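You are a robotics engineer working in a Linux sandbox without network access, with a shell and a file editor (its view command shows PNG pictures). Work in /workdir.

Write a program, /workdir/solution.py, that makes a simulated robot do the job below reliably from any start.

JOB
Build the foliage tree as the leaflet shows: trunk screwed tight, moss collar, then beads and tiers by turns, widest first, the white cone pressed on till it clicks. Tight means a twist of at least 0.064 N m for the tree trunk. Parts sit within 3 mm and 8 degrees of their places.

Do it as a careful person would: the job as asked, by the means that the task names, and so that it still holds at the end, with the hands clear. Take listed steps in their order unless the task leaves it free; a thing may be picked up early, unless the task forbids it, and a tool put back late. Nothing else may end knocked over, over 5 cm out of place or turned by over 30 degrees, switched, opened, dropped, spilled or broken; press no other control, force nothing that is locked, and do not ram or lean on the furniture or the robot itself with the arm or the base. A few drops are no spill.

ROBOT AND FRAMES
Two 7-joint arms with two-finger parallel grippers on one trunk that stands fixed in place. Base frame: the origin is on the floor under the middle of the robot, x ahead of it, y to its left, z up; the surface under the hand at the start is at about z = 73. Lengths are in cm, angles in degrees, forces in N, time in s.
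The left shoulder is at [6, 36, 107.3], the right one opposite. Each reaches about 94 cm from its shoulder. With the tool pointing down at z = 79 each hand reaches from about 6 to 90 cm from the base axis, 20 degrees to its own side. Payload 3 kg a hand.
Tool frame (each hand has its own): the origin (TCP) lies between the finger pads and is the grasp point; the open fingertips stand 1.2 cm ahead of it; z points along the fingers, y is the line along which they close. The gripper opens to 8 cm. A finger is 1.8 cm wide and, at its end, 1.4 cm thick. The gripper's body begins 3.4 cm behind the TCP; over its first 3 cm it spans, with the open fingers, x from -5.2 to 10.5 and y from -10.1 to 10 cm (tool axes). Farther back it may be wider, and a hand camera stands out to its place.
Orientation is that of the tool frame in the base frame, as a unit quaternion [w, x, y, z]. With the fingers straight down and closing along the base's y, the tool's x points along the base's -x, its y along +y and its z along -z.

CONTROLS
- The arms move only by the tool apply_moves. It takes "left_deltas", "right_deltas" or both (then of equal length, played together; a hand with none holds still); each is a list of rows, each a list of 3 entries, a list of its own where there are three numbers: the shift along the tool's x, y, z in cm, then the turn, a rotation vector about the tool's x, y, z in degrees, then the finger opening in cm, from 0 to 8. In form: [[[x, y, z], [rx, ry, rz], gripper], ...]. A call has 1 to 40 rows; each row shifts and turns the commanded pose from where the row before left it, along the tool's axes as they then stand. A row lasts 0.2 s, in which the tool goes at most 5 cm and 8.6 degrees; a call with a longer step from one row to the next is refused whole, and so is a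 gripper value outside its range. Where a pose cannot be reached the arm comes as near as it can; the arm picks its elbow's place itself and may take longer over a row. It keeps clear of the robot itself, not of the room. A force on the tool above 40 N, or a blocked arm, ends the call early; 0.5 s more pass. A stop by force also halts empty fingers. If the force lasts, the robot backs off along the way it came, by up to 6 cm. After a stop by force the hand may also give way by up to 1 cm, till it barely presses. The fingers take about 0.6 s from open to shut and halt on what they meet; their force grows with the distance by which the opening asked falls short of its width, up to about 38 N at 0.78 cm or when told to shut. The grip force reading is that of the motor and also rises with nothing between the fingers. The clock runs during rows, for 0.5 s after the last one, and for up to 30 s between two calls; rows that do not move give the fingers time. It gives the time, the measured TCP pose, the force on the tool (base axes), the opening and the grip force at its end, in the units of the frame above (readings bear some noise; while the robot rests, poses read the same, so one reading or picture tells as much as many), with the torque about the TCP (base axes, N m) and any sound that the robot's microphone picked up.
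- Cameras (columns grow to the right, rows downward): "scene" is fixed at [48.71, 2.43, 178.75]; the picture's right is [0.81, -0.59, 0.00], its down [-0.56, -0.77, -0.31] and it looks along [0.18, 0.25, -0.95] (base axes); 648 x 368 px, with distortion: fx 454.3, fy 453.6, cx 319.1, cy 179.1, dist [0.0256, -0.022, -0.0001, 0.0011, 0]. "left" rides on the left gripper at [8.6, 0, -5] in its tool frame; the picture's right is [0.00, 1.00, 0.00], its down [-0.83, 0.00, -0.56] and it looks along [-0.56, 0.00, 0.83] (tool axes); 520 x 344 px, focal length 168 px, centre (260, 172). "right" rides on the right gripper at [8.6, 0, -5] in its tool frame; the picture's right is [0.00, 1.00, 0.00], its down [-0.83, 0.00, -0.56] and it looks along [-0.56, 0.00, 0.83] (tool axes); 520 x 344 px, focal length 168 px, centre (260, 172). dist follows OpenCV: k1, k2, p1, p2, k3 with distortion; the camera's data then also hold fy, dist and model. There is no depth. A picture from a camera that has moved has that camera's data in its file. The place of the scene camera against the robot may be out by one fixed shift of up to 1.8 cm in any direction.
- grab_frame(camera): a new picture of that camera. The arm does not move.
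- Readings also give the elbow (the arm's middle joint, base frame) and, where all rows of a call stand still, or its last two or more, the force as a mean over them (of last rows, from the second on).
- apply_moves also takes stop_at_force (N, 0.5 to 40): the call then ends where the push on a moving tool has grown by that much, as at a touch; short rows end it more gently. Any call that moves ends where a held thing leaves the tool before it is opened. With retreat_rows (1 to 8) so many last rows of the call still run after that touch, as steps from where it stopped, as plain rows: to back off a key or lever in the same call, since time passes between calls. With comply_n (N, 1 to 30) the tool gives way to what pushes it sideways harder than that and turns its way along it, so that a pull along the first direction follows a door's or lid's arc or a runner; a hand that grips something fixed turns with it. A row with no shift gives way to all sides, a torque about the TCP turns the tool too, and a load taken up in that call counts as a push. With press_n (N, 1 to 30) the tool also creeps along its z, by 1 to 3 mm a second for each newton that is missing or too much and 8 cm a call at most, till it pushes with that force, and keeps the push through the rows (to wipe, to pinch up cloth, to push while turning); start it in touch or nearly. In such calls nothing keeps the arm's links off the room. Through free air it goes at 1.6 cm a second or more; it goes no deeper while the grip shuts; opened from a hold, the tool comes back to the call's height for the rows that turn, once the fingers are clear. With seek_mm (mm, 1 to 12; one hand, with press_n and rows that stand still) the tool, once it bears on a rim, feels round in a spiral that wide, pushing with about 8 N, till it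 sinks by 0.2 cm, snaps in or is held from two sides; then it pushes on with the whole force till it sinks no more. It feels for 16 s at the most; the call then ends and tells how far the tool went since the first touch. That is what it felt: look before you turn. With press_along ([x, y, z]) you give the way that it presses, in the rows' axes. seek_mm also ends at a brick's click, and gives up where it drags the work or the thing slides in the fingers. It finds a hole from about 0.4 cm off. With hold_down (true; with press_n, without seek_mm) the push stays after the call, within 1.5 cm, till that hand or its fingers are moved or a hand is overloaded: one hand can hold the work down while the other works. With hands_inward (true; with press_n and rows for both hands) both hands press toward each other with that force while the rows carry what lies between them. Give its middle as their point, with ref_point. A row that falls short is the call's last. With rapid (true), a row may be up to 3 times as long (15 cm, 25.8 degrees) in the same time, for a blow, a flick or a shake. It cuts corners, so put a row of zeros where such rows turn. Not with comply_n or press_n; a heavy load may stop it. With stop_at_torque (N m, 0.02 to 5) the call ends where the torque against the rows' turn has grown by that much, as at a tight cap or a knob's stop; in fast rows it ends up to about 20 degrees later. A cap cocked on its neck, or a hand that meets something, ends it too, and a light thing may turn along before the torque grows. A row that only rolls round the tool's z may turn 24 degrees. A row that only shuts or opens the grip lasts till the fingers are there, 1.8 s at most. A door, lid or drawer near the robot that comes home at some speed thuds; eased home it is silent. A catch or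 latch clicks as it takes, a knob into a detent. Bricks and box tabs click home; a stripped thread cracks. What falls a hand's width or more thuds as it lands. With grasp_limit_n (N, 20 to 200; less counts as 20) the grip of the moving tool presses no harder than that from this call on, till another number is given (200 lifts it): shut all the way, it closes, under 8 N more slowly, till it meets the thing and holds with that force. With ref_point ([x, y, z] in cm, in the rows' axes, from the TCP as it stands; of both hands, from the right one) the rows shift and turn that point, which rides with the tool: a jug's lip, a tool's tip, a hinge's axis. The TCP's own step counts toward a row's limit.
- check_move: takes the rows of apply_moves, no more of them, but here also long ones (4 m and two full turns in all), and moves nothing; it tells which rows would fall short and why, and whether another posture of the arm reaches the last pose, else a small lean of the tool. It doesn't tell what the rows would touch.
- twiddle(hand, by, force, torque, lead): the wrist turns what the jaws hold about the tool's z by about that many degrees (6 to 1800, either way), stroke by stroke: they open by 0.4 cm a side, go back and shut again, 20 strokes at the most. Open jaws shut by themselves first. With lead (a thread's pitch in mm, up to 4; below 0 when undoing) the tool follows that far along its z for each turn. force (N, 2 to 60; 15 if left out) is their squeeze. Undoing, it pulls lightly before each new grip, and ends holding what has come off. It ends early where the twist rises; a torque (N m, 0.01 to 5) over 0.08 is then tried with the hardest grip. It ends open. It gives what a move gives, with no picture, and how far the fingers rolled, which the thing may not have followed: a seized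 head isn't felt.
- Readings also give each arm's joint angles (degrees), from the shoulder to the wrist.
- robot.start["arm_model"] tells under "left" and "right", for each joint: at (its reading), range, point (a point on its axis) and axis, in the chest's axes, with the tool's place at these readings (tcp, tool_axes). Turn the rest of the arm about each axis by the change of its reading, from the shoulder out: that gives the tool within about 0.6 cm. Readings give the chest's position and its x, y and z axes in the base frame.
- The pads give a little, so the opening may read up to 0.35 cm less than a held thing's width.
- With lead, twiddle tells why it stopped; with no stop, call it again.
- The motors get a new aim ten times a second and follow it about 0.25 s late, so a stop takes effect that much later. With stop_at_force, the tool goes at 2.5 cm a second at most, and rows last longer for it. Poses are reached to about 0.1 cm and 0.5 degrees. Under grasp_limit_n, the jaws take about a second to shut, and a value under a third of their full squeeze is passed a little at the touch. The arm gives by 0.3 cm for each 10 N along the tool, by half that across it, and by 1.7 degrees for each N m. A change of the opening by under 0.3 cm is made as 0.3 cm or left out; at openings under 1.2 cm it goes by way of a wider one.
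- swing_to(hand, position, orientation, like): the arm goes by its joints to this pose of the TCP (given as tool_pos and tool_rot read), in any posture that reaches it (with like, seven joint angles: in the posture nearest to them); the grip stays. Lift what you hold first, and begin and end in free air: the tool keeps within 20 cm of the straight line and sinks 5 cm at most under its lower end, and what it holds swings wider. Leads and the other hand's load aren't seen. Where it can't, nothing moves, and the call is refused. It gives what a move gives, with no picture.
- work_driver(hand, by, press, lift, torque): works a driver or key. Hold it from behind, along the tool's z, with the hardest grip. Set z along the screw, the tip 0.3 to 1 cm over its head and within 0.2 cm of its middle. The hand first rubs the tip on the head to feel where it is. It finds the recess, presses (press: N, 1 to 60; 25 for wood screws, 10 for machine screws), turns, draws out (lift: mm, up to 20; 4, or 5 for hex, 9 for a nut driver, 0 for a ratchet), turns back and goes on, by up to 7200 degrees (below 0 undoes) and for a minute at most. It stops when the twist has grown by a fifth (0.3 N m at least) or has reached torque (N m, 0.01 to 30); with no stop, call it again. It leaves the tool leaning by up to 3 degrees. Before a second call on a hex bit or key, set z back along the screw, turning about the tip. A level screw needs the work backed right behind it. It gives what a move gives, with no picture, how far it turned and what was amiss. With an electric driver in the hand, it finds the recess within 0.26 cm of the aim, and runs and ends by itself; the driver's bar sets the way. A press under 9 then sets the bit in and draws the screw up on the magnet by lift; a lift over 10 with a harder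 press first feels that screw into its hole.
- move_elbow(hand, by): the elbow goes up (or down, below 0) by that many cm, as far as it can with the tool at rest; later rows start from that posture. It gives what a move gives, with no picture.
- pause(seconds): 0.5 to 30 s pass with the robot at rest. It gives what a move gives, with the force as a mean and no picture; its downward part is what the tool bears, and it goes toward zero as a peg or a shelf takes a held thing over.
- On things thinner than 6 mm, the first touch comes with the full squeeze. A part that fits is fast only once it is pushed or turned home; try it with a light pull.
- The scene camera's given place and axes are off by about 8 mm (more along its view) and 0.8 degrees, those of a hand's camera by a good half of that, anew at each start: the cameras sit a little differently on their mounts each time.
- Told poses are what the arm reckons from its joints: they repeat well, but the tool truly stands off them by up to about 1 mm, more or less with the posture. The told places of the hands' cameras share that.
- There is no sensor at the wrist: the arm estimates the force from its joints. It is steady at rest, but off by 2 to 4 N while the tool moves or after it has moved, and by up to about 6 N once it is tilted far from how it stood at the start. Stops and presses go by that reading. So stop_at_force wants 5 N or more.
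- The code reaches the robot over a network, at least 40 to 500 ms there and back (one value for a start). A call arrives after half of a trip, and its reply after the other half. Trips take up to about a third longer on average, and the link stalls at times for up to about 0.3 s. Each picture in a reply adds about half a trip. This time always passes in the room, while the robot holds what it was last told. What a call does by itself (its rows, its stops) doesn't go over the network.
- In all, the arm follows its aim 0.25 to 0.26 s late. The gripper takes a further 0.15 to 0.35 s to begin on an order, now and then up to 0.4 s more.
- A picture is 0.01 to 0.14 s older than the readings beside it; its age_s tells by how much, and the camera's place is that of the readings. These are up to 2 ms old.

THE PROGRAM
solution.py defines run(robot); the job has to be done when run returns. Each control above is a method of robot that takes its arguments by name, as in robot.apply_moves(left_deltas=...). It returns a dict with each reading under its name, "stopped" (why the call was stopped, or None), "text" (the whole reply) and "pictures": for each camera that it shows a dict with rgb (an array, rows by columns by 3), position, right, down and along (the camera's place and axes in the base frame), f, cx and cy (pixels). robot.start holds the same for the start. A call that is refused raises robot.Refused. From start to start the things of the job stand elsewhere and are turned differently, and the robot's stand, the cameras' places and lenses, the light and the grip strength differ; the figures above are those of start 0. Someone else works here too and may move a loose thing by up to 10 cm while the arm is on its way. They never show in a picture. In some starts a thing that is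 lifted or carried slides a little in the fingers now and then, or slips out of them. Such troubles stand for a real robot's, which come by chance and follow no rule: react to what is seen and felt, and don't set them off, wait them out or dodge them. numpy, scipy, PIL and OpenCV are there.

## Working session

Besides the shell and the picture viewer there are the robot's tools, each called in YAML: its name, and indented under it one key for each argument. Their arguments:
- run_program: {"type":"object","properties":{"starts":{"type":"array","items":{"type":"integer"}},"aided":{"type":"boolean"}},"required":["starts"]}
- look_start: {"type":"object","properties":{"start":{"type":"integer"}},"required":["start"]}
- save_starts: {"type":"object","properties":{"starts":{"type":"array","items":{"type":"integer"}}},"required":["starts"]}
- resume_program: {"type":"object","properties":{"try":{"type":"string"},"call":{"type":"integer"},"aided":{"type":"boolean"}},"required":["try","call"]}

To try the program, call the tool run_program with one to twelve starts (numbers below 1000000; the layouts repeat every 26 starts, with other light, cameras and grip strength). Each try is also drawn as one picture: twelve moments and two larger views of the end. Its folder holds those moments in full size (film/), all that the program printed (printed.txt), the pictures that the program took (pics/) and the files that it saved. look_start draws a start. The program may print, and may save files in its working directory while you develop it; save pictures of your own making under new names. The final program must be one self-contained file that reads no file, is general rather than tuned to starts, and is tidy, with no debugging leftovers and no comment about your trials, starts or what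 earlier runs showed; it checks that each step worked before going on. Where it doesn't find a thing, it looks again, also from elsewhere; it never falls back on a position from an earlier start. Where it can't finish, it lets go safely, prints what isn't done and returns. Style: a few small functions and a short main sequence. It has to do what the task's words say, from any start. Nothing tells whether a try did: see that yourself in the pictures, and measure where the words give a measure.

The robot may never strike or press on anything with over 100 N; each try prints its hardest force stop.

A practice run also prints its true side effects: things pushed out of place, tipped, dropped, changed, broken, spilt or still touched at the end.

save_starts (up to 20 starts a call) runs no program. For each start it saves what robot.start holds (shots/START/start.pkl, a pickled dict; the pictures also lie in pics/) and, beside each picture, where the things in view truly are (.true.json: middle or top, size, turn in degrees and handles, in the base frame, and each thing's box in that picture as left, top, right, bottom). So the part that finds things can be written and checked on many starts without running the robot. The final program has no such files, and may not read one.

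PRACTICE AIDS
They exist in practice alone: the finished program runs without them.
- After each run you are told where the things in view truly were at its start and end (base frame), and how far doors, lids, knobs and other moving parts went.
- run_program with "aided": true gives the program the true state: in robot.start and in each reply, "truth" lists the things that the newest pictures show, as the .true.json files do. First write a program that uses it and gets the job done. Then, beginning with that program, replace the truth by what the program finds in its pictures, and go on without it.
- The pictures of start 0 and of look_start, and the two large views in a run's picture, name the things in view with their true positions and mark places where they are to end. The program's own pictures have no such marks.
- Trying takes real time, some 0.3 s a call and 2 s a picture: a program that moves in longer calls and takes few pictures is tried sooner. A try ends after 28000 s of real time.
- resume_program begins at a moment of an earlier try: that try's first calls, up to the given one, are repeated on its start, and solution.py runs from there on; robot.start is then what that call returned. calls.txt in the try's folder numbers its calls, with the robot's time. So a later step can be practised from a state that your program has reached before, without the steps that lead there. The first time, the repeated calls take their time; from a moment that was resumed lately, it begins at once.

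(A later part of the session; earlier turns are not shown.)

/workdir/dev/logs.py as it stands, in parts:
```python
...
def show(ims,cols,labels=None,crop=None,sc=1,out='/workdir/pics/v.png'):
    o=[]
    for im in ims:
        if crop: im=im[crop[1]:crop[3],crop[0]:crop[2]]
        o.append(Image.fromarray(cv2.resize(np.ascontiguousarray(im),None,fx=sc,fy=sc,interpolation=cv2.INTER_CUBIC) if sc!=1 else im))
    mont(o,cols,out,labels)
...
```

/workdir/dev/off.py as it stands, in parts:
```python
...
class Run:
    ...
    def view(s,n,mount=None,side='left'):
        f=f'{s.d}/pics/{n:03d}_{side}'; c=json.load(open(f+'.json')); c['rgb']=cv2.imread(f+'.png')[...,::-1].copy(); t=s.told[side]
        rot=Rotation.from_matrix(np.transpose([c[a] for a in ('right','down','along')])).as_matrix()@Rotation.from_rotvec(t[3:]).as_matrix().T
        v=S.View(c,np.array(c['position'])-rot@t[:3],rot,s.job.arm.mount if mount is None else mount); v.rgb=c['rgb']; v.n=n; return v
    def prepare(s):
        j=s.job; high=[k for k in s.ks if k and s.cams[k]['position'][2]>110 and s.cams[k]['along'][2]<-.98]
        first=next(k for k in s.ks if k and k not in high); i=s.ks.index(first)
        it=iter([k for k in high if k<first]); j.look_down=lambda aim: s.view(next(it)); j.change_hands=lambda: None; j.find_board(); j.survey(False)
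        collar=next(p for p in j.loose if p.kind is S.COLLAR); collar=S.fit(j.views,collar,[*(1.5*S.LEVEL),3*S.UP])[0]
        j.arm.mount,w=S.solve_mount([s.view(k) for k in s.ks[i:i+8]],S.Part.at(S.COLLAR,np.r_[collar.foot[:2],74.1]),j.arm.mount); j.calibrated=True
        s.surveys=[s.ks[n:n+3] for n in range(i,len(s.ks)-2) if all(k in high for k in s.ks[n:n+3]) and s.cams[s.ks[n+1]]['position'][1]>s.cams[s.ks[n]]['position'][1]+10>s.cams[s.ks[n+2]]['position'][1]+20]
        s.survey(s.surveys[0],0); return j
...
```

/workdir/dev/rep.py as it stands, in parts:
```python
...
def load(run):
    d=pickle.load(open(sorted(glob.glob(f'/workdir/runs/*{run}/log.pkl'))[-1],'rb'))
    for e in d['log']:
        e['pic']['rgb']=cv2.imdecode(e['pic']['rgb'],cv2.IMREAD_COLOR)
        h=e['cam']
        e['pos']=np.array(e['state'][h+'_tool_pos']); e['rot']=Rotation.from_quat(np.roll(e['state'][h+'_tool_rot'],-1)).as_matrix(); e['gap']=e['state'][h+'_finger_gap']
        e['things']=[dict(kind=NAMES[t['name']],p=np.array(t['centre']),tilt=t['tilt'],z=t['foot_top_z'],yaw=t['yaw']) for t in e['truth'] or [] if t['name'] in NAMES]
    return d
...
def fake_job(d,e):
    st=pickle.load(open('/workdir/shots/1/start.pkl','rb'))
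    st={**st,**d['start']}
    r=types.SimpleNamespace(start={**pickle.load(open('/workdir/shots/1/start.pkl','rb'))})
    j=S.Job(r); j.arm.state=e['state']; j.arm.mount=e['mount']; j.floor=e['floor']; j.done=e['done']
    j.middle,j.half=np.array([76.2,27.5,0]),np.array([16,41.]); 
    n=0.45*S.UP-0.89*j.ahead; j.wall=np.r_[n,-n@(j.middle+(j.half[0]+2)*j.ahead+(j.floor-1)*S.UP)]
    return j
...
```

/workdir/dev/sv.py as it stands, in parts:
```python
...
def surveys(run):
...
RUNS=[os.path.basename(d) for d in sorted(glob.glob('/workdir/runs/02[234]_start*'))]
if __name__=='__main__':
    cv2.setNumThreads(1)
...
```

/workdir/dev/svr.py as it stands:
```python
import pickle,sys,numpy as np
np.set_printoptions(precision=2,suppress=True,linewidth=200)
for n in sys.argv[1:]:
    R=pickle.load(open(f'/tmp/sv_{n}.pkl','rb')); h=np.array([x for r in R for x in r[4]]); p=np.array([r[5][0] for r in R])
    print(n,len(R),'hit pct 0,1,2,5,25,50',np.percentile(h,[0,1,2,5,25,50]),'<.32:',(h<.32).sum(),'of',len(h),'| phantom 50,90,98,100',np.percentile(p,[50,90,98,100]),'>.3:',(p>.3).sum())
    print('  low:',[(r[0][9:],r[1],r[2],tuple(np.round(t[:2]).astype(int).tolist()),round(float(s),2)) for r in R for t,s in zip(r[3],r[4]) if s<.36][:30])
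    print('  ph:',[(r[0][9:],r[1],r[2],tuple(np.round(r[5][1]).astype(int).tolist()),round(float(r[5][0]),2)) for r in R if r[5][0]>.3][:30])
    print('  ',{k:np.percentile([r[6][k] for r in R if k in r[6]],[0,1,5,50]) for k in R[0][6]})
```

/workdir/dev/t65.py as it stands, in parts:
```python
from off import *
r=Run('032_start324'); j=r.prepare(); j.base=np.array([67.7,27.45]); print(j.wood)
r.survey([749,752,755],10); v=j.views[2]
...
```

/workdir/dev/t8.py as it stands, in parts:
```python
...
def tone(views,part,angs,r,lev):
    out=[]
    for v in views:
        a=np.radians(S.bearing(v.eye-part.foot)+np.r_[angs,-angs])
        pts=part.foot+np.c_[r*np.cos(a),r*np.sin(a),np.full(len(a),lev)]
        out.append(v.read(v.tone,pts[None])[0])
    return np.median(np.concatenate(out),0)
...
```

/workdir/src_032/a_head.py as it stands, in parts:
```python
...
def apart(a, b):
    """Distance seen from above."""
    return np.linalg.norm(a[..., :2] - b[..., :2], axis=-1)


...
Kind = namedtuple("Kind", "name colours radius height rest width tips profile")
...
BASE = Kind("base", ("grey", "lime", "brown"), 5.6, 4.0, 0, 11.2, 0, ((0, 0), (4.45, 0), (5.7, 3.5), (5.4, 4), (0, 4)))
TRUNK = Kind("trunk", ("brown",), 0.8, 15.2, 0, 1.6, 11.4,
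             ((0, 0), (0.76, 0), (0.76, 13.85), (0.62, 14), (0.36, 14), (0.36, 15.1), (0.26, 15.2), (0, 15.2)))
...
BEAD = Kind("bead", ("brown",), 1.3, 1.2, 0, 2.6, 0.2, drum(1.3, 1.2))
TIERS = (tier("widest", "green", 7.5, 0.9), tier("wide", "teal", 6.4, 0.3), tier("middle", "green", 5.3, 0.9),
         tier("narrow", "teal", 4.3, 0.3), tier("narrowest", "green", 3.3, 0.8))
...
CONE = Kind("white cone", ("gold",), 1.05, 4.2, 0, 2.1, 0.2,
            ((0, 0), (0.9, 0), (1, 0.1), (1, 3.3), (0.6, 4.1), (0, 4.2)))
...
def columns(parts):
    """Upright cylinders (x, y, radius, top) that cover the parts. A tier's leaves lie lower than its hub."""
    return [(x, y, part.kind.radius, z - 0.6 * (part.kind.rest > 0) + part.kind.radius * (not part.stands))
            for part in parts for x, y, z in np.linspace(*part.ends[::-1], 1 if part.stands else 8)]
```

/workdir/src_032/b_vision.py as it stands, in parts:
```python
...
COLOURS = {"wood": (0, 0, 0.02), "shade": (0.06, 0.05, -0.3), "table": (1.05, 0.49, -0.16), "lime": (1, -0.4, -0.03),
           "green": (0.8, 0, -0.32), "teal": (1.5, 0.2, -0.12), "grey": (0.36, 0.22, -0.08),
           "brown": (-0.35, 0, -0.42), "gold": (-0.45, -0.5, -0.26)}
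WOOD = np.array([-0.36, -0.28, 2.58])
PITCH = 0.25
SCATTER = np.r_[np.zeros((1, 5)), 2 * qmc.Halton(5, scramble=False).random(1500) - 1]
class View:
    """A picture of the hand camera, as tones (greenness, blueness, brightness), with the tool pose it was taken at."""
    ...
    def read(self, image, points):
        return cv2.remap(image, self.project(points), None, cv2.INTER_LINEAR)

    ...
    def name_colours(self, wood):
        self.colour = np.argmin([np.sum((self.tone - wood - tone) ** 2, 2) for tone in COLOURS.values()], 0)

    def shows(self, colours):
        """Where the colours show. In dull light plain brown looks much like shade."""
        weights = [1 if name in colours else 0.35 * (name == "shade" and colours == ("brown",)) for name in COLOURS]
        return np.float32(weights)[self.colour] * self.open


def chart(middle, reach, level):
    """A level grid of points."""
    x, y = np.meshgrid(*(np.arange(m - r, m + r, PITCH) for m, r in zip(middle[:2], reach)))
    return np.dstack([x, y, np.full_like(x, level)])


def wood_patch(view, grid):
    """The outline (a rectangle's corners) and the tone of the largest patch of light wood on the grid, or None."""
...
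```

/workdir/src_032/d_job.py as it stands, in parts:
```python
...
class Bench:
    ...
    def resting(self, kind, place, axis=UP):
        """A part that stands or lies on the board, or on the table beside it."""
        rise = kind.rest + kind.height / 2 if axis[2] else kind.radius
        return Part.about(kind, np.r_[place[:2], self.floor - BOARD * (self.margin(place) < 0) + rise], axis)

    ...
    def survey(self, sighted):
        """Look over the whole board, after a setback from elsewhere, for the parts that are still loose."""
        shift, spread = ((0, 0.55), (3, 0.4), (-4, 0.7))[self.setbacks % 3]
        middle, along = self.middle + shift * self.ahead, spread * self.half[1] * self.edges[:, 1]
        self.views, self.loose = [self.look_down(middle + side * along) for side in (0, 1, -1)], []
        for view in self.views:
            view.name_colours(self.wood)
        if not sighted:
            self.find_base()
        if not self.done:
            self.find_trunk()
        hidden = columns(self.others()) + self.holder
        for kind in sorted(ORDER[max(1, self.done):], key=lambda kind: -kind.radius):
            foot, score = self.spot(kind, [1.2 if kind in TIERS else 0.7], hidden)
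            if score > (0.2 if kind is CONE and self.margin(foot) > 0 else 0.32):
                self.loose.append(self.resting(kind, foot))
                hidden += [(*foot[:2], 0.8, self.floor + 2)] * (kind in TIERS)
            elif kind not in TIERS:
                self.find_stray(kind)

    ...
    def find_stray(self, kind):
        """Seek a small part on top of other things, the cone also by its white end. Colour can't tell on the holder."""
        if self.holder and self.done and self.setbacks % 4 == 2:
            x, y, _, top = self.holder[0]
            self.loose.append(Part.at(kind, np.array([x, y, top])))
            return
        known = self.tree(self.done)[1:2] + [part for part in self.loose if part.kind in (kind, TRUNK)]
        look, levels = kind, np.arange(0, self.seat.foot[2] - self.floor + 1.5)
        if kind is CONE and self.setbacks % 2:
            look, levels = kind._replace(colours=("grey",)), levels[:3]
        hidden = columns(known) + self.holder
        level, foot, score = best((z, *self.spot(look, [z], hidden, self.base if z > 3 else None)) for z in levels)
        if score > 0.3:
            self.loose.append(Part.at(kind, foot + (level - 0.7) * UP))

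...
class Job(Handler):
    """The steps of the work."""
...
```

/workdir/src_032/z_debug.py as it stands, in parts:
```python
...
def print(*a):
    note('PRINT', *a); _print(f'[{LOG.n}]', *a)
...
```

View /workdir/pics/v.png

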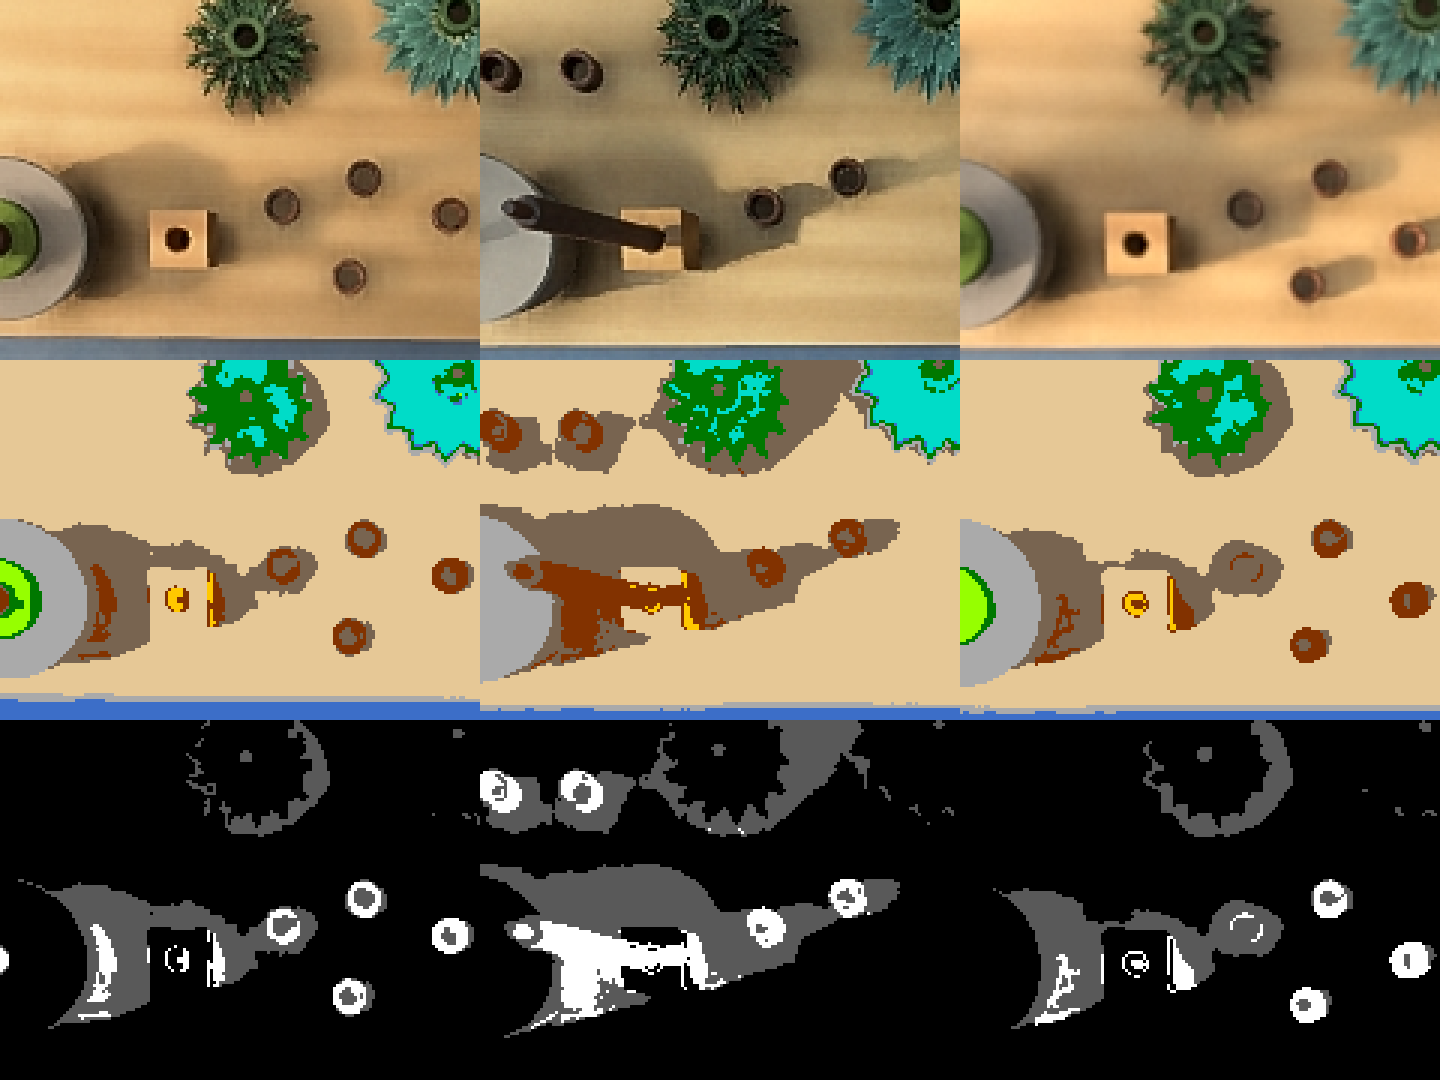

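```bash
cd /workdir/dev; cat > sv2.py <<'E'
"""Variants of the bead cue, on the logged surveys and on the sunlit unaided ones."""
from sv import *
NM=list(S.COLOURS); SH,BR=NM.index('shade'),NM.index('brown')
def depth(v,n):
    light=np.ascontiguousarray(v.tone[...,2]); d=int(n/1.414)|1
    return np.min([cv2.morphologyEx(light,cv2.MORPH_BLACKHAT,np.uint8(k)) for k in (np.ones((1,n)),np.ones((n,1)),np.eye(d),np.eye(d)[::-1])],0)
def disc(v,n):
    light=np.ascontiguousarray(v.tone[...,2]); return cv2.medianBlur(np.uint8(light*80),n)/80.-light
VAR={'old':lambda sh,br,v: br+.35*sh,
 'A.1':lambda sh,br,v: br+sh*np.where(v.d>.1,1,.35),
 'A.07':lambda sh,br,v: br+sh*np.where(v.d>.07,1,.35),
 'B.07':lambda sh,br,v: br+sh*(v.d>.07),
 'B.1':lambda sh,br,v: br+sh*(v.d>.1),
 'C.07':lambda sh,br,v: np.where(v.d>.07,sh+br,.7*br+.2*sh),
 'C.1':lambda sh,br,v: np.where(v.d>.1,sh+br,.7*br+.2*sh),
 'M.12':lambda sh,br,v: br+sh*(v.m>.12),
}
plain=S.View.shows
def both(j,views,true):
    S.View.shows=plain; it=iter(views); j.look_down=lambda m: next(it); j.find_stray=lambda k: None
    sp=S.Job.spot.__get__(j); hid=[]
    def spot(k,*a,**kw):
        if k is S.BEAD: hid.append(list(a[1])); return np.zeros(3),0
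        return sp(k,*a,**kw)
    j.spot=spot; j.survey(True); keep=[p for p in j.loose if p.kind is not S.CONE]; out={}
    for v in views: v.d=depth(v,23); v.m=disc(v,31)
    for name,f in VAR.items():
        for v in views: v.w=np.float32(f(1.*(v.colour==SH),1.*(v.colour==BR),v))
        S.View.shows=lambda v,c: v.w*v.open if c==("brown",) else plain(v,c)
        j.loose=list(keep); found=[]
        for n in range(len(true)+1):
            p,s=sp(S.BEAD,[0.7],hid[0]); found.append((p,s)); j.loose.append(j.resting(S.BEAD,p))
        hit=[max([s for p,s in found if S.apart(p,t)<1.3],default=0) for t in true]
        out[name]=hit,max([(s,p[:2]) for p,s in found if all(S.apart(p,t)>=1.3 for t in true)],key=lambda x:x[0])
    S.View.shows=plain; del j.spot
    return out
def one(run):
    res=[]; last=None
    if run=='032_start324':
        r=Run(run); j=r.prepare(); j.base=np.array([67.7,27.45])
        for ks in ([700,703,706],[749,752,755],[785,788,791],[825,828,831],[888,891,894]):
            j.done=10; true=[np.array([70.2,9,0])]; res.append((run,ks[0],10,true,both(j,[r.view(k) for k in ks],true)))
        return res
    for i,j,views,things,E in surveys(run):
        true=[t['p'] for t in things if t['kind']=='bead' and S.apart(t['p'],j.base)>2 and t['p'][2]>73.3 and t['p'][0]<95]
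        key=(j.done,len(true),round(sum(t.sum() for t in true)))
        if key==last or j.done in (1,2,3,5,7,9): continue
        last=key
        try: res.append((run,i,j.done,true,both(j,views,true)))
        except S.Setback as e: pass
    return res
if __name__=='__main__':
    cv2.setNumThreads(1)
    with mp.Pool(2) as p: R=sum(p.map(one,['032_start324']+RUNS,1),[])
    for name in VAR: pickle.dump([(*r[:4],*r[4][name],{}) for r in R],open(f'/tmp/sv_{name}.pkl','wb'))
E
time OMP_NUM_THREADS=1 python sv2.py; python svr.py old A.1 A.07 B.07 B.1 C.07 C.1 M.12 | grep -v '{}' | cut -c1-700
```

```text
old 255 hit pct 0,1,2,5,25,50 [0.   0.13 0.42 0.58 0.68 0.74] <.32: 16 of 925 | phantom 50,90,98,100 [0.17 0.24 0.28 0.4 ] >.3: 3
  low: [('324', 700, 10, (70, 9), 0.0), ('324', 749, 10, (70, 9), 0.0), ('324', 785, 10, (70, 9), 0.24), ('324', 825, 10, (70, 9), 0.26), ('324', 888, 10, (70, 9), 0.29), ('2', 27, 0, (70, 9), 0.32), ('226', 174, 6, (89, 84), 0.0), ('226', 190, 8, (89, 84), 0.0), ('5', 63, 0, (70, 9), 0.34), ('254', 106, 4, (56, 28), 0.0), ('254', 122, 6, (56, 28), 0.16), ('254', 130, 6, (56, 31), 0.0), ('254', 130, 6, (56, 28), 0.0), ('254', 138, 6, (56, 31), 0.0), ('254', 138, 6, (56, 28), 0.0), ('254', 154, 8, (56, 31), 0.14), ('254', 154, 8, (56, 28), 0.13)]
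  ph: [('2', 27, 0, (65, 21), 0.4), ('244', 26, 0, (65, 21), 0.32), ('251', 33, 0, (64, 22), 0.31)]
A.1 255 hit pct 0,1,2,5,25,50 [0.   0.38 0.65 0.8  0.91 0.94] <.32: 8 of 925 | phantom 50,90,98,100 [0.32 0.41 0.49 0.7 ] >.3: 156
  low: [('2', 27, 0, (70, 9), 0.0), ('226', 174, 6, (89, 84), 0.0), ('226', 190, 8, (89, 84), 0.0), ('254', 106, 4, (56, 28), 0.0), ('254', 130, 6, (56, 31), 0.0), ('254', 130, 6, (56, 28), 0.0), ('254', 138, 6, (56, 31), 0.0), ('254', 138, 6, (56, 28), 0.32), ('254', 154, 8, (56, 31), 0.33)]
  ph: [('324', 700, 10, (70, 59), 0.36), ('324', 749, 10, (70, 59), 0.33), ('324', 785, 10, (70, 59), 0.39), ('324', 825, 10, (70, 58), 0.31), ('324', 888, 10, (69, 46), 0.34), ('10', 15, 0, (80, 53), 0.33), ('10', 27, 0, (68, 62), 0.34), ('10', 33, 0, (68, 62), 0.35), ('10', 77, 4, (68, 62), 0.32), ('10', 84, 4, (68, 62), 0.42), ('10', 92, 4, (68, 62), 0.33), ('10', 124, 8, (68, 61), 0.31), ('10', 140, 10, (68, 62), 0.35), ('115', 14, 0, (85, 30), 0.42), ('115', 26, 0, (67, 61), 0.46), ('115', 32, 0, (67, 60), 0.4), ('115', 38, 0, (67, 60), 0.44), ('115', 76, 4, (67, 60), 0.41), ('115', 92, 6, (67, 60), 0.42), ('115', 108, 8, (67, 60), 0.37), ('115', 124, 10, (67, 60), 0.4), ('117', 15, 0, 
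A.07 255 hit pct 0,1,2,5,25,50 [0.   0.38 0.64 0.79 0.9  0.94] <.32: 7 of 925 | phantom 50,90,98,100 [0.34 0.42 0.49 0.7 ] >.3: 192
  low: [('2', 27, 0, (70, 9), 0.0), ('226', 174, 6, (89, 84), 0.0), ('226', 190, 8, (89, 84), 0.0), ('254', 106, 4, (56, 28), 0.0), ('254', 130, 6, (56, 31), 0.0), ('254', 130, 6, (56, 28), 0.0), ('254', 138, 6, (56, 31), 0.29), ('254', 138, 6, (56, 28), 0.33), ('254', 154, 8, (56, 31), 0.35)]
  ph: [('324', 700, 10, (70, 59), 0.38), ('324', 749, 10, (70, 59), 0.36), ('324', 785, 10, (70, 59), 0.42), ('324', 825, 10, (70, 59), 0.34), ('324', 888, 10, (69, 46), 0.4), ('10', 15, 0, (80, 53), 0.36), ('10', 27, 0, (68, 62), 0.37), ('10', 33, 0, (68, 62), 0.38), ('10', 77, 4, (68, 62), 0.34), ('10', 84, 4, (68, 62), 0.45), ('10', 92, 4, (68, 62), 0.35), ('10', 108, 6, (68, 62), 0.31), ('10', 124, 8, (68, 61), 0.32), ('10', 140, 10, (68, 62), 0.38), ('115', 14, 0, (85, 30), 0.42), ('115', 26, 0, (67, 61), 0.48), ('115', 32, 0, (67, 60), 0.42), ('115', 38, 0, (67, 60), 0.46), ('115', 76, 4, (67, 60), 0.42), ('115', 92, 6, (67, 60), 0.44), ('115', 108, 8, (67, 60), 0.39), ('115', 124, 10,
B.07 255 hit pct 0,1,2,5,25,50 [0.   0.44 0.75 0.83 0.92 0.94] <.32: 7 of 925 | phantom 50,90,98,100 [0.32 0.42 0.49 0.7 ] >.3: 161
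  low: [('226', 174, 6, (89, 84), 0.0), ('226', 190, 8, (89, 84), 0.0), ('254', 106, 4, (56, 28), 0.0), ('254', 130, 6, (56, 31), 0.0), ('254', 130, 6, (56, 28), 0.0), ('254', 138, 6, (56, 31), 0.0), ('254', 138, 6, (56, 28), 0.31), ('254', 154, 8, (56, 31), 0.33)]
  ph: [('324', 700, 10, (70, 59), 0.39), ('324', 749, 10, (70, 59), 0.37), ('324', 785, 10, (70, 59), 0.39), ('324', 825, 10, (70, 59), 0.33), ('324', 888, 10, (69, 47), 0.36), ('10', 15, 0, (80, 53), 0.32), ('10', 27, 0, (69, 47), 0.33), ('10', 33, 0, (68, 62), 0.33), ('10', 84, 4, (68, 62), 0.42), ('10', 124, 8, (68, 61), 0.32), ('10', 140, 10, (68, 60), 0.34), ('115', 14, 0, (85, 30), 0.42), ('115', 26, 0, (67, 61), 0.45), ('115', 32, 0, (67, 60), 0.41), ('115', 38, 0, (67, 60), 0.46), ('115', 76, 4, (67, 60), 0.42), ('115', 92, 6, (67, 60), 0.43), ('115', 108, 8, (67, 60), 0.38), ('115', 124, 10, (67, 60), 0.4), ('117', 15, 0, (85, 30), 0.3), ('117', 27, 0, (69, 60), 0.32), ('117', 87, 6
B.1 255 hit pct 0,1,2,5,25,50 [0.   0.44 0.74 0.82 0.93 0.95] <.32: 8 of 925 | phantom 50,90,98,100 [0.3  0.4  0.49 0.63] >.3: 123
  low: [('226', 174, 6, (89, 84), 0.0), ('226', 190, 8, (89, 84), 0.0), ('254', 106, 4, (56, 28), 0.0), ('254', 130, 6, (56, 31), 0.0), ('254', 130, 6, (56, 28), 0.0), ('254', 138, 6, (56, 31), 0.0), ('254', 138, 6, (56, 28), 0.29), ('254', 154, 8, (56, 31), 0.27), ('254', 154, 8, (56, 28), 0.36)]
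  ph: [('324', 700, 10, (70, 59), 0.36), ('324', 749, 10, (70, 59), 0.32), ('324', 785, 10, (70, 59), 0.37), ('324', 825, 10, (70, 58), 0.33), ('10', 15, 0, (70, 47), 0.31), ('10', 27, 0, (68, 60), 0.31), ('10', 84, 4, (68, 62), 0.37), ('10', 124, 8, (68, 61), 0.31), ('10', 140, 10, (68, 60), 0.32), ('115', 14, 0, (85, 30), 0.43), ('115', 26, 0, (67, 60), 0.43), ('115', 32, 0, (67, 60), 0.38), ('115', 38, 0, (67, 60), 0.44), ('115', 76, 4, (67, 60), 0.41), ('115', 92, 6, (67, 60), 0.4), ('115', 108, 8, (67, 60), 0.36), ('115', 124, 10, (67, 60), 0.37), ('117', 15, 0, (86, 30), 0.3), ('2', 15, 0, (86, 29), 0.35), ('2', 27, 0, (69, 59), 0.38), ('2', 33, 0, (66, 2), 0.36), ('2', 39, 0, (66, 2),
C.07 255 hit pct 0,1,2,5,25,50 [0.   0.4  0.74 0.82 0.91 0.94] <.32: 6 of 925 | phantom 50,90,98,100 [0.33 0.42 0.49 0.7 ] >.3: 180
  low: [('226', 174, 6, (89, 84), 0.0), ('226', 190, 8, (89, 84), 0.0), ('254', 106, 4, (56, 28), 0.0), ('254', 130, 6, (56, 31), 0.0), ('254', 130, 6, (56, 28), 0.0), ('254', 138, 6, (56, 31), 0.0), ('254', 138, 6, (56, 28), 0.32), ('254', 154, 8, (56, 31), 0.34)]
  ph: [('324', 700, 10, (70, 59), 0.38), ('324', 749, 10, (70, 59), 0.36), ('324', 785, 10, (70, 59), 0.41), ('324', 825, 10, (70, 59), 0.34), ('324', 888, 10, (69, 47), 0.37), ('10', 15, 0, (80, 53), 0.34), ('10', 27, 0, (68, 62), 0.35), ('10', 33, 0, (68, 62), 0.36), ('10', 77, 4, (68, 62), 0.31), ('10', 84, 4, (68, 62), 0.44), ('10', 92, 4, (68, 62), 0.32), ('10', 124, 8, (68, 61), 0.32), ('10', 140, 10, (68, 62), 0.36), ('115', 14, 0, (85, 30), 0.42), ('115', 26, 0, (67, 61), 0.46), ('115', 32, 0, (67, 60), 0.42), ('115', 38, 0, (67, 60), 0.46), ('115', 76, 4, (67, 60), 0.42), ('115', 92, 6, (67, 60), 0.44), ('115', 108, 8, (67, 60), 0.38), ('115', 124, 10, (67, 60), 0.42), ('117', 27, 0
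C.1 255 hit pct 0,1,2,5,25,50 [0.   0.41 0.73 0.81 0.91 0.94] <.32: 8 of 925 | phantom 50,90,98,100 [0.31 0.41 0.49 0.69] >.3: 136
  low: [('226', 174, 6, (89, 84), 0.0), ('226', 190, 8, (89, 84), 0.0), ('254', 106, 4, (56, 28), 0.0), ('254', 130, 6, (56, 31), 0.0), ('254', 130, 6, (56, 28), 0.0), ('254', 138, 6, (56, 31), 0.0), ('254', 138, 6, (56, 28), 0.31), ('254', 154, 8, (56, 31), 0.31)]
  ph: [('324', 700, 10, (70, 59), 0.36), ('324', 749, 10, (70, 59), 0.33), ('324', 785, 10, (70, 59), 0.38), ('324', 825, 10, (70, 58), 0.32), ('324', 888, 10, (70, 59), 0.31), ('10', 15, 0, (69, 47), 0.31), ('10', 27, 0, (68, 62), 0.31), ('10', 33, 0, (68, 62), 0.32), ('10', 84, 4, (68, 62), 0.4), ('10', 124, 8, (68, 61), 0.31), ('10', 140, 10, (68, 60), 0.33), ('115', 14, 0, (85, 30), 0.42), ('115', 26, 0, (67, 61), 0.45), ('115', 32, 0, (67, 60), 0.39), ('115', 38, 0, (67, 60), 0.44), ('115', 76, 4, (67, 60), 0.41), ('115', 92, 6, (67, 60), 0.42), ('115', 108, 8, (67, 60), 0.37), ('115', 124, 10, (67, 60), 0.39), ('117', 15, 0, (86, 30), 0.3), ('117', 87, 6, (69, 61), 0.32), ('117', 103, 
M.12 255 hit pct 0,1,2,5,25,50 [0.   0.39 0.76 0.85 0.93 0.95] <.32: 7 of 925 | phantom 50,90,98,100 [0.4  0.49 0.59 0.71] >.3: 229
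  low: [('2', 27, 0, (70, 9), 0.0), ('226', 174, 6, (89, 84), 0.0), ('226', 190, 8, (89, 84), 0.0), ('254', 106, 4, (56, 28), 0.0), ('254', 130, 6, (56, 31), 0.0), ('254', 130, 6, (56, 28), 0.0), ('254', 138, 6, (56, 31), 0.34), ('254', 138, 6, (56, 28), 0.3)]
  ph: [('324', 700, 10, (70, 60), 0.45), ('324', 749, 10, (70, 57), 0.46), ('324', 785, 10, (70, 56), 0.51), ('324', 825, 10, (70, 59), 0.36), ('324', 888, 10, (69, 47), 0.43), ('10', 15, 0, (65, 21), 0.53), ('10', 27, 0, (65, 22), 0.51), ('10', 33, 0, (65, 21), 0.54), ('10', 77, 4, (68, 62), 0.46), ('10', 84, 4, (68, 62), 0.51), ('10', 92, 4, (68, 62), 0.49), ('10', 108, 6, (68, 62), 0.41), ('10', 124, 8, (68, 61), 0.32), ('10', 140, 10, (68, 62), 0.47), ('115', 14, 0, (64, 22), 0.49), ('115', 26, 0, (67, 61), 0.53), ('115', 32, 0, (64, 22), 0.47), ('115', 38, 0, (64, 22), 0.49), ('115', 76, 4, (67, 60), 0.43), ('115', 92, 6, (67, 61), 0.49), ('115', 108, 8, (67, 60), 0.41), ('115', 124, 10
real	5m9.742s
user	10m3.340s
sys	0m4.325s
```

```bash
cd /workdir/dev; python - <<'E'
s=open('sv2.py').read()
a=s.index("VAR={"); b=s.index("plain=")
s=s[:a]+"""VAR={
 'D.1':lambda sh,br,v: br+sh*np.where((v.d>.1)&(v.l+v.d<-.08),1,.35),
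 'D.12':lambda sh,br,v: br+sh*np.where((v.d>.1)&(v.l+v.d<-.13),1,.35),
 'Ah':lambda sh,br,v: br+sh*np.where(v.d>.1,1,.35),
 'A15h':lambda sh,br,v: br+sh*np.where(v.d>.15,1,.35),
 'Bh':lambda sh,br,v: br+sh*(v.d>.1),
 'B15h':lambda sh,br,v: br+sh*(v.d>.15),
 'Eh':lambda sh,br,v: br+sh*np.where(v.d>.12,1,.2),
}
"""+s[b:]
s=s.replace("v.m=disc(v,31)","v.l=v.tone[...,2]-j.wood[2]")
s=s.replace("out={}\n","out={}; cone=S.columns([p for p in j.loose if p.kind is S.CONE])\n")
s=s.replace("p,s=sp(S.BEAD,[0.7],hid[0])","p,s=sp(S.BEAD,[0.7],hid[0]+cone*name.endswith('h'))")
s=s.replace("t['p'][0]<95]","t['p'][0]<95 and t['p'][1]<75]")
open('sv2.py','w').write(s)
E
time OMP_NUM_THREADS=1 python sv2.py; sed -i 's/if r\[5\]\[0\]>.3\]\[:30\]/if r[5][0]>.34][:30]/' svr.py; python svr.py D.1 D.12 Ah A15h Bh B15h Eh | grep -v '{}' | cut -c1-600
```

```text
D.1 255 hit pct 0,1,2,5,25,50 [0.   0.44 0.58 0.63 0.71 0.77] <.32: 5 of 923 | phantom 50,90,98,100 [0.25 0.33 0.39 0.43] >.3: 55
  low: [('2', 27, 0, (70, 9), 0.35), ('5', 63, 0, (70, 9), 0.35), ('254', 106, 4, (56, 28), 0.0), ('254', 130, 6, (56, 31), 0.0), ('254', 130, 6, (56, 28), 0.0), ('254', 138, 6, (56, 31), 0.27), ('254', 138, 6, (56, 28), 0.32), ('254', 154, 8, (56, 31), 0.33)]
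  ph: [('324', 785, 10, (70, 59), 0.38), ('324', 888, 10, (69, 46), 0.34), ('115', 14, 0, (64, 22), 0.39), ('115', 38, 0, (64, 22), 0.38), ('2', 15, 0, (70, 46), 0.34), ('2', 27, 0, (65, 21), 0.4), ('2', 89, 4, (69, 60), 0.38), ('2', 105, 6, (66, 2), 0.38), ('242', 44, 0, (79, 53), 0.35), ('243', 184, 10, (67, 61), 0.34), ('244', 14, 0, (69, 47), 0.42), ('244', 26, 0, (69, 47), 0.41), ('244', 32, 0, (69, 47), 0.43), ('244', 86, 6, (69, 47), 0.43), ('244', 118, 10, (69, 47), 0.38), ('246', 14, 0, (64, 22), 0.35), ('246', 26, 0, (64, 22), 0.36), ('252', 27, 0, (69, 62), 0.39), ('252', 39, 0, (70
D.12 255 hit pct 0,1,2,5,25,50 [0.   0.39 0.58 0.62 0.69 0.75] <.32: 5 of 923 | phantom 50,90,98,100 [0.22 0.31 0.37 0.43] >.3: 30
  low: [('2', 27, 0, (70, 9), 0.35), ('5', 63, 0, (70, 9), 0.35), ('254', 106, 4, (56, 28), 0.0), ('254', 122, 6, (56, 28), 0.36), ('254', 130, 6, (56, 31), 0.0), ('254', 130, 6, (56, 28), 0.0), ('254', 138, 6, (56, 31), 0.21), ('254', 138, 6, (56, 28), 0.25), ('254', 154, 8, (56, 31), 0.33)]
  ph: [('324', 888, 10, (69, 46), 0.34), ('115', 14, 0, (64, 22), 0.37), ('115', 38, 0, (64, 22), 0.37), ('2', 15, 0, (70, 46), 0.34), ('2', 27, 0, (65, 21), 0.4), ('242', 44, 0, (79, 53), 0.34), ('244', 14, 0, (69, 47), 0.4), ('244', 26, 0, (69, 47), 0.41), ('244', 32, 0, (69, 47), 0.43), ('244', 86, 6, (69, 47), 0.42), ('244', 118, 10, (69, 47), 0.37), ('263', 32, 0, (64, 22), 0.35)]
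Ah 255 hit pct 0,1,2,5,25,50 [0.   0.61 0.66 0.8  0.91 0.94] <.32: 5 of 923 | phantom 50,90,98,100 [0.23 0.33 0.43 0.7 ] >.3: 46
  low: [('2', 27, 0, (70, 9), 0.35), ('254', 106, 4, (56, 28), 0.0), ('254', 130, 6, (56, 31), 0.0), ('254', 130, 6, (56, 28), 0.0), ('254', 138, 6, (56, 31), 0.27), ('254', 138, 6, (56, 28), 0.32), ('254', 154, 8, (56, 31), 0.33)]
  ph: [('324', 888, 10, (69, 46), 0.34), ('115', 14, 0, (64, 22), 0.39), ('115', 38, 0, (64, 22), 0.38), ('2', 15, 0, (70, 46), 0.34), ('2', 27, 0, (65, 21), 0.4), ('2', 33, 0, (66, 2), 0.36), ('2', 39, 0, (66, 2), 0.61), ('2', 89, 4, (66, 2), 0.58), ('2', 105, 6, (66, 2), 0.7), ('206', 15, 0, (64, 22), 0.36), ('206', 27, 0, (64, 22), 0.34), ('242', 44, 0, (79, 53), 0.35), ('244', 14, 0, (69, 47), 0.42), ('244', 26, 0, (68, 37), 0.46), ('244', 32, 0, (68, 37), 0.65), ('244', 86, 6, (69, 47), 0.43), ('244', 118, 10, (69, 47), 0.38), ('246', 14, 0, (64, 22), 0.35), ('246', 26, 0, (64, 22), 0.36)
A15h 255 hit pct 0,1,2,5,25,50 [0.   0.6  0.67 0.79 0.91 0.95] <.32: 7 of 923 | phantom 50,90,98,100 [0.21 0.28 0.37 0.5 ] >.3: 12
  low: [('2', 27, 0, (70, 9), 0.35), ('254', 106, 4, (56, 28), 0.0), ('254', 130, 6, (56, 31), 0.0), ('254', 130, 6, (56, 28), 0.0), ('254', 138, 6, (56, 31), 0.2), ('254', 138, 6, (56, 28), 0.25), ('254', 154, 8, (56, 31), 0.25), ('254', 154, 8, (56, 28), 0.3)]
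  ph: [('2', 27, 0, (65, 21), 0.4), ('2', 39, 0, (66, 2), 0.44), ('2', 89, 4, (66, 2), 0.43), ('2', 105, 6, (66, 2), 0.48), ('244', 14, 0, (69, 47), 0.37), ('244', 26, 0, (69, 47), 0.36), ('244', 32, 0, (68, 37), 0.5), ('244', 86, 6, (69, 47), 0.37)]
Bh 255 hit pct 0,1,2,5,25,50 [0.   0.62 0.76 0.83 0.93 0.95] <.32: 6 of 923 | phantom 50,90,98,100 [0.2  0.29 0.38 0.63] >.3: 19
  low: [('254', 106, 4, (56, 28), 0.0), ('254', 130, 6, (56, 31), 0.0), ('254', 130, 6, (56, 28), 0.0), ('254', 138, 6, (56, 31), 0.22), ('254', 138, 6, (56, 28), 0.29), ('254', 154, 8, (56, 31), 0.27), ('254', 154, 8, (56, 28), 0.36)]
  ph: [('2', 33, 0, (66, 2), 0.36), ('2', 39, 0, (66, 2), 0.61), ('2', 89, 4, (66, 2), 0.58), ('2', 105, 6, (66, 2), 0.63), ('244', 14, 0, (69, 47), 0.39), ('244', 26, 0, (68, 37), 0.43), ('244', 32, 0, (68, 37), 0.63), ('244', 86, 6, (69, 47), 0.35)]
B15h 255 hit pct 0,1,2,5,25,50 [0.   0.6  0.74 0.81 0.93 0.95] <.32: 7 of 923 | phantom 50,90,98,100 [0.16 0.24 0.3  0.41] >.3: 5
  low: [('254', 106, 4, (56, 28), 0.0), ('254', 130, 6, (56, 31), 0.0), ('254', 130, 6, (56, 28), 0.0), ('254', 138, 6, (56, 31), 0.14), ('254', 138, 6, (56, 28), 0.2), ('254', 154, 8, (56, 31), 0.15), ('254', 154, 8, (56, 28), 0.21)]
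  ph: [('2', 39, 0, (66, 2), 0.35), ('2', 89, 4, (66, 2), 0.35), ('2', 105, 6, (66, 2), 0.4), ('244', 32, 0, (68, 37), 0.41)]
Eh 255 hit pct 0,1,2,5,25,50 [0.   0.62 0.75 0.82 0.92 0.95] <.32: 6 of 923 | phantom 50,90,98,100 [0.2  0.28 0.36 0.59] >.3: 17
  low: [('254', 106, 4, (56, 28), 0.0), ('254', 130, 6, (56, 31), 0.0), ('254', 130, 6, (56, 28), 0.0), ('254', 138, 6, (56, 31), 0.2), ('254', 138, 6, (56, 28), 0.27), ('254', 154, 8, (56, 31), 0.26), ('254', 154, 8, (56, 28), 0.33)]
  ph: [('115', 14, 0, (64, 22), 0.34), ('2', 27, 0, (65, 21), 0.35), ('2', 33, 0, (66, 2), 0.36), ('2', 39, 0, (66, 2), 0.55), ('2', 89, 4, (66, 2), 0.55), ('2', 105, 6, (66, 2), 0.59), ('244', 14, 0, (69, 47), 0.37), ('244', 26, 0, (68, 37), 0.35), ('244', 32, 0, (68, 37), 0.59), ('244', 86, 6, (69, 47), 0.36)]
real	4m28.748s
user	8m42.285s
sys	0m4.491s
```

```bash
cd /workdir; cat dev/ed.py; python - <<'E'
import sys; sys.path.insert(0,'dev')
def sub(p,a,b):
    s=open(p).read(); assert s.count(a)==1,(a,s.count(a)); open(p,'w').write(s.replace(a,b))
A,B,D='src/a_head.py','src/b_vision.py','src/d_job.py'
sub(A,'Kind("trunk", ("brown",),','Kind("trunk", ("brown", "shade"),')
sub(B,'''        self.colour = np.argmin([np.sum((self.tone - wood - tone) ** 2, 2) for tone in COLOURS.values()], 0)
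''','''        """Give each pixel its nearest colour. A spot of shade that is darker than all round it is a brown thing."""
        self.colour = np.argmin([np.sum((self.tone - wood - tone) ** 2, 2) for tone in COLOURS.values()], 0)
        depth = np.min([cv2.morphologyEx(self.tone[..., 2], cv2.MORPH_BLACKHAT, line) for line in LINES], 0)
        self.colour[(self.colour == NAMES.index("shade")) & (depth > 0.14)] = NAMES.index("brown")
''')
sub(B,'''        """Where the colours show. In dull light plain brown looks much like shade."""
        weights = [1 if name in colours else 0.35 * (name == "shade" and colours == ("brown",)) for name in COLOURS]
''','''        """Where the colours show. Shade, which dull brown looks like, counts only a little."""
        weights = [(name in colours) * (0.35 if name == "shade" else 1) for name in NAMES]
''')
sub(B,'''WOOD = np.array([-0.36, -0.28, 2.58])
''','''NAMES, WOOD = list(COLOURS), np.array([-0.36, -0.28, 2.58])
LINES = [np.uint8(line) for line in (np.ones((1, 23)), np.ones((23, 1)), np.eye(17), np.eye(17)[::-1])]
''')
sub(D,'''key=lambda kind: -kind.radius):''','''key=lambda kind: (kind is BEAD, -kind.radius)):''')
sub(D,'''                hidden += [(*foot[:2], 0.8, self.floor + 2)] * (kind in TIERS)
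''','''                hidden += [(*foot[:2], 0.8, self.floor + 2)] * (kind in TIERS) + columns(self.loose[-1:]) * (kind is CONE)
''')
sub(D,'''if part.kind in (kind, TRUNK)]''','''if part.kind in (kind, TRUNK, CONE)]''')
E
cat > dev/sv3.py <<'E'
"""Whole surveys against the truth, on all logs."""
from sv import *
def surveys(run):
    d=load(run); L=d['log']; fb=[e for e in L if 'find_board' in e['tag']]
    if not fb: return
    wood=S.wood_patch(view(fb[-1]),S.chart((76.2,27.5),(40,60),74.1))[1]
    for i in range(2,len(L)):
        if all(L[k]['tag'].endswith('survey/look_down') for k in (i-2,i-1,i)) and (i+1==len(L) or not L[i+1]['tag'].endswith('survey/look_down')) and i>12:
            j=fake_job(d,L[i]); j.wood=wood; things={}
            for e in L[i-2:i+1]:
                for t in e['things']: things[(t['kind'],*t['p'].round(0))]=t
            things=list(things.values()); b=[t for t in things if t['kind']=='base']
            j.base=b[0]['p'][:2] if b else np.array([67.7,27.5]); j.holder=[(67.7,16,3,77.1)]
            yield i,j,things,L[i-2:i+1]
def one(run):
    res=[]; seen={}
    for i,j,things,E in surveys(run):
        true=[t for t in things if t['kind']!='base' and S.apart(t['p'],j.base)>1 and t['p'][2]>73.2 and t['p'][0]<95 and t['p'][1]<75]
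        odd=tuple(sorted((t['kind'],*t['p'].round(0)) for t in true if t['kind']!='trunk' and (t['tilt']>20 or t['p'][2]>76.6 or t['kind']=='bead' and abs(t['p'][2]-74.7)>.3)))
        key=(odd,) if odd else (j.done,); seen[key]=seen.get(key,0)+1
        if seen[key]>(4 if odd else 1) or not odd and j.done not in (0,4,8,10,12): continue
        it=iter(E); j.look_down=lambda m: view(next(it))
        try: j.survey(j.done>0)
        except S.Setback as e: res.append((run,i,j.done,[str(e)],[],odd)); continue
        near=lambda p,t: p.kind.name==t['kind'] and S.apart(p.middle,t['p'])<(1.6 if t['tilt']<20 else 2.8)
        miss=[(t['kind'],*t['p'].round(1).tolist(),t['tilt']) for t in true if not any(near(p,t) for p in j.loose)]
        ph=[(p.kind.name,*p.foot.round(1).tolist()) for p in j.loose if not any(near(p,t) for t in true)]
        res.append((run,i,j.done,miss,ph,odd))
    return res
if __name__=='__main__':
    cv2.setNumThreads(1)
    runs=[os.path.basename(os.path.dirname(d)) for d in sorted(glob.glob('/workdir/runs/01[89]_start*/log.pkl')+glob.glob('/workdir/runs/02[0-4]_start*/log.pkl'))]
    with mp.Pool(2) as p: R=sum(p.map(one,runs,1),[])
    pickle.dump(R,open(f'/tmp/sv3_{sys.argv[1]}.pkl','wb'))
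E
cat > dev/sv3r.py <<'E'
import pickle,sys
a,b=(pickle.load(open(f'/tmp/sv3_{n}.pkl','rb')) for n in sys.argv[1:3])
for R in (a,b): print(len(R),'odd',sum(bool(r[5]) for r in R),'missed',sum(len(r[3]) for r in R),'phantoms',sum(len(r[4]) for r in R))
for x,y in zip(a,b):
    if x[3]!=y[3] or len(x[4])!=len(y[4]): print(*x[:3],'OLD',x[3],x[4],'NEW',y[3],y[4])
E
cd dev; export OMP_NUM_THREADS=1; time python sv3.py new; SRC=src_032 python sv3.py old; python sv3r.py old new | cut -c1-330
```

```text
def sub(f, a, b, n=1):
    s=open(f).read(); assert s.count(a)>=1, (f,a); assert n!=1 or s.count(a)==1,(f,a,s.count(a)); open(f,'w').write(s.replace(a,b))
def between(f,a,b,new):
    s=open(f).read(); i=s.index(a); j=s.index(b,i); open(f,'w').write(s[:i]+new+s[j:])
A,B,C,D,Z=('/workdir/src/'+n+'.py' for n in ('a_head','b_vision','c_motion','d_job','z_debug'))
293 odd 118 missed 37 phantoms 11
293 odd 118 missed 33 phantoms 8
018_start4 38 0 OLD [('bead', 70.2, 9.0, 74.7, 0)] [('bead', 66.4, 21.2, 76.4)] NEW [] []
023_start249 104 3 OLD [('bead', 70.3, 34.7, 74.7, 0)] [('bead', 67.2, 21.0, 76.5)] NEW [('bead', 70.3, 34.7, 74.7, 0)] []
023_start249 133 3 OLD [('bead', 70.3, 34.7, 74.7, 0)] [('bead', 66.2, 21.0, 77.5)] NEW [('bead', 70.3, 34.7, 74.7, 0)] []
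023_start249 169 3 OLD [('bead', 70.3, 34.7, 74.7, 0)] [('bead', 66.7, 21.0, 76.5)] NEW [('bead', 70.3, 34.7, 74.7, 0)] []
024_start254 114 5 OLD [('bead', 56.3, 27.5, 73.6, 0)] [] NEW [] []
024_start254 122 6 OLD [('bead', 56.3, 27.5, 73.6, 0)] [] NEW [] []
024_start254 138 6 OLD [('bead', 56.2, 31.4, 73.6, 0), ('bead', 56.3, 27.5, 73.6, 0)] [] NEW [('bead', 56.2, 31.4, 73.6, 0), ('bead', 56.3, 27.5, 73.6, 0)] [('bead', 67.2, 21.0, 75.2)]
024_start254 146 7 OLD [('bead', 56.2, 31.4, 73.6, 0), ('bead', 56.3, 27.5, 73.6, 0)] [] NEW [('bead', 56.2, 31.4, 73.6, 0)] []
real	1m45.261s
user	3m21.383s
sys	0m4.216s
```

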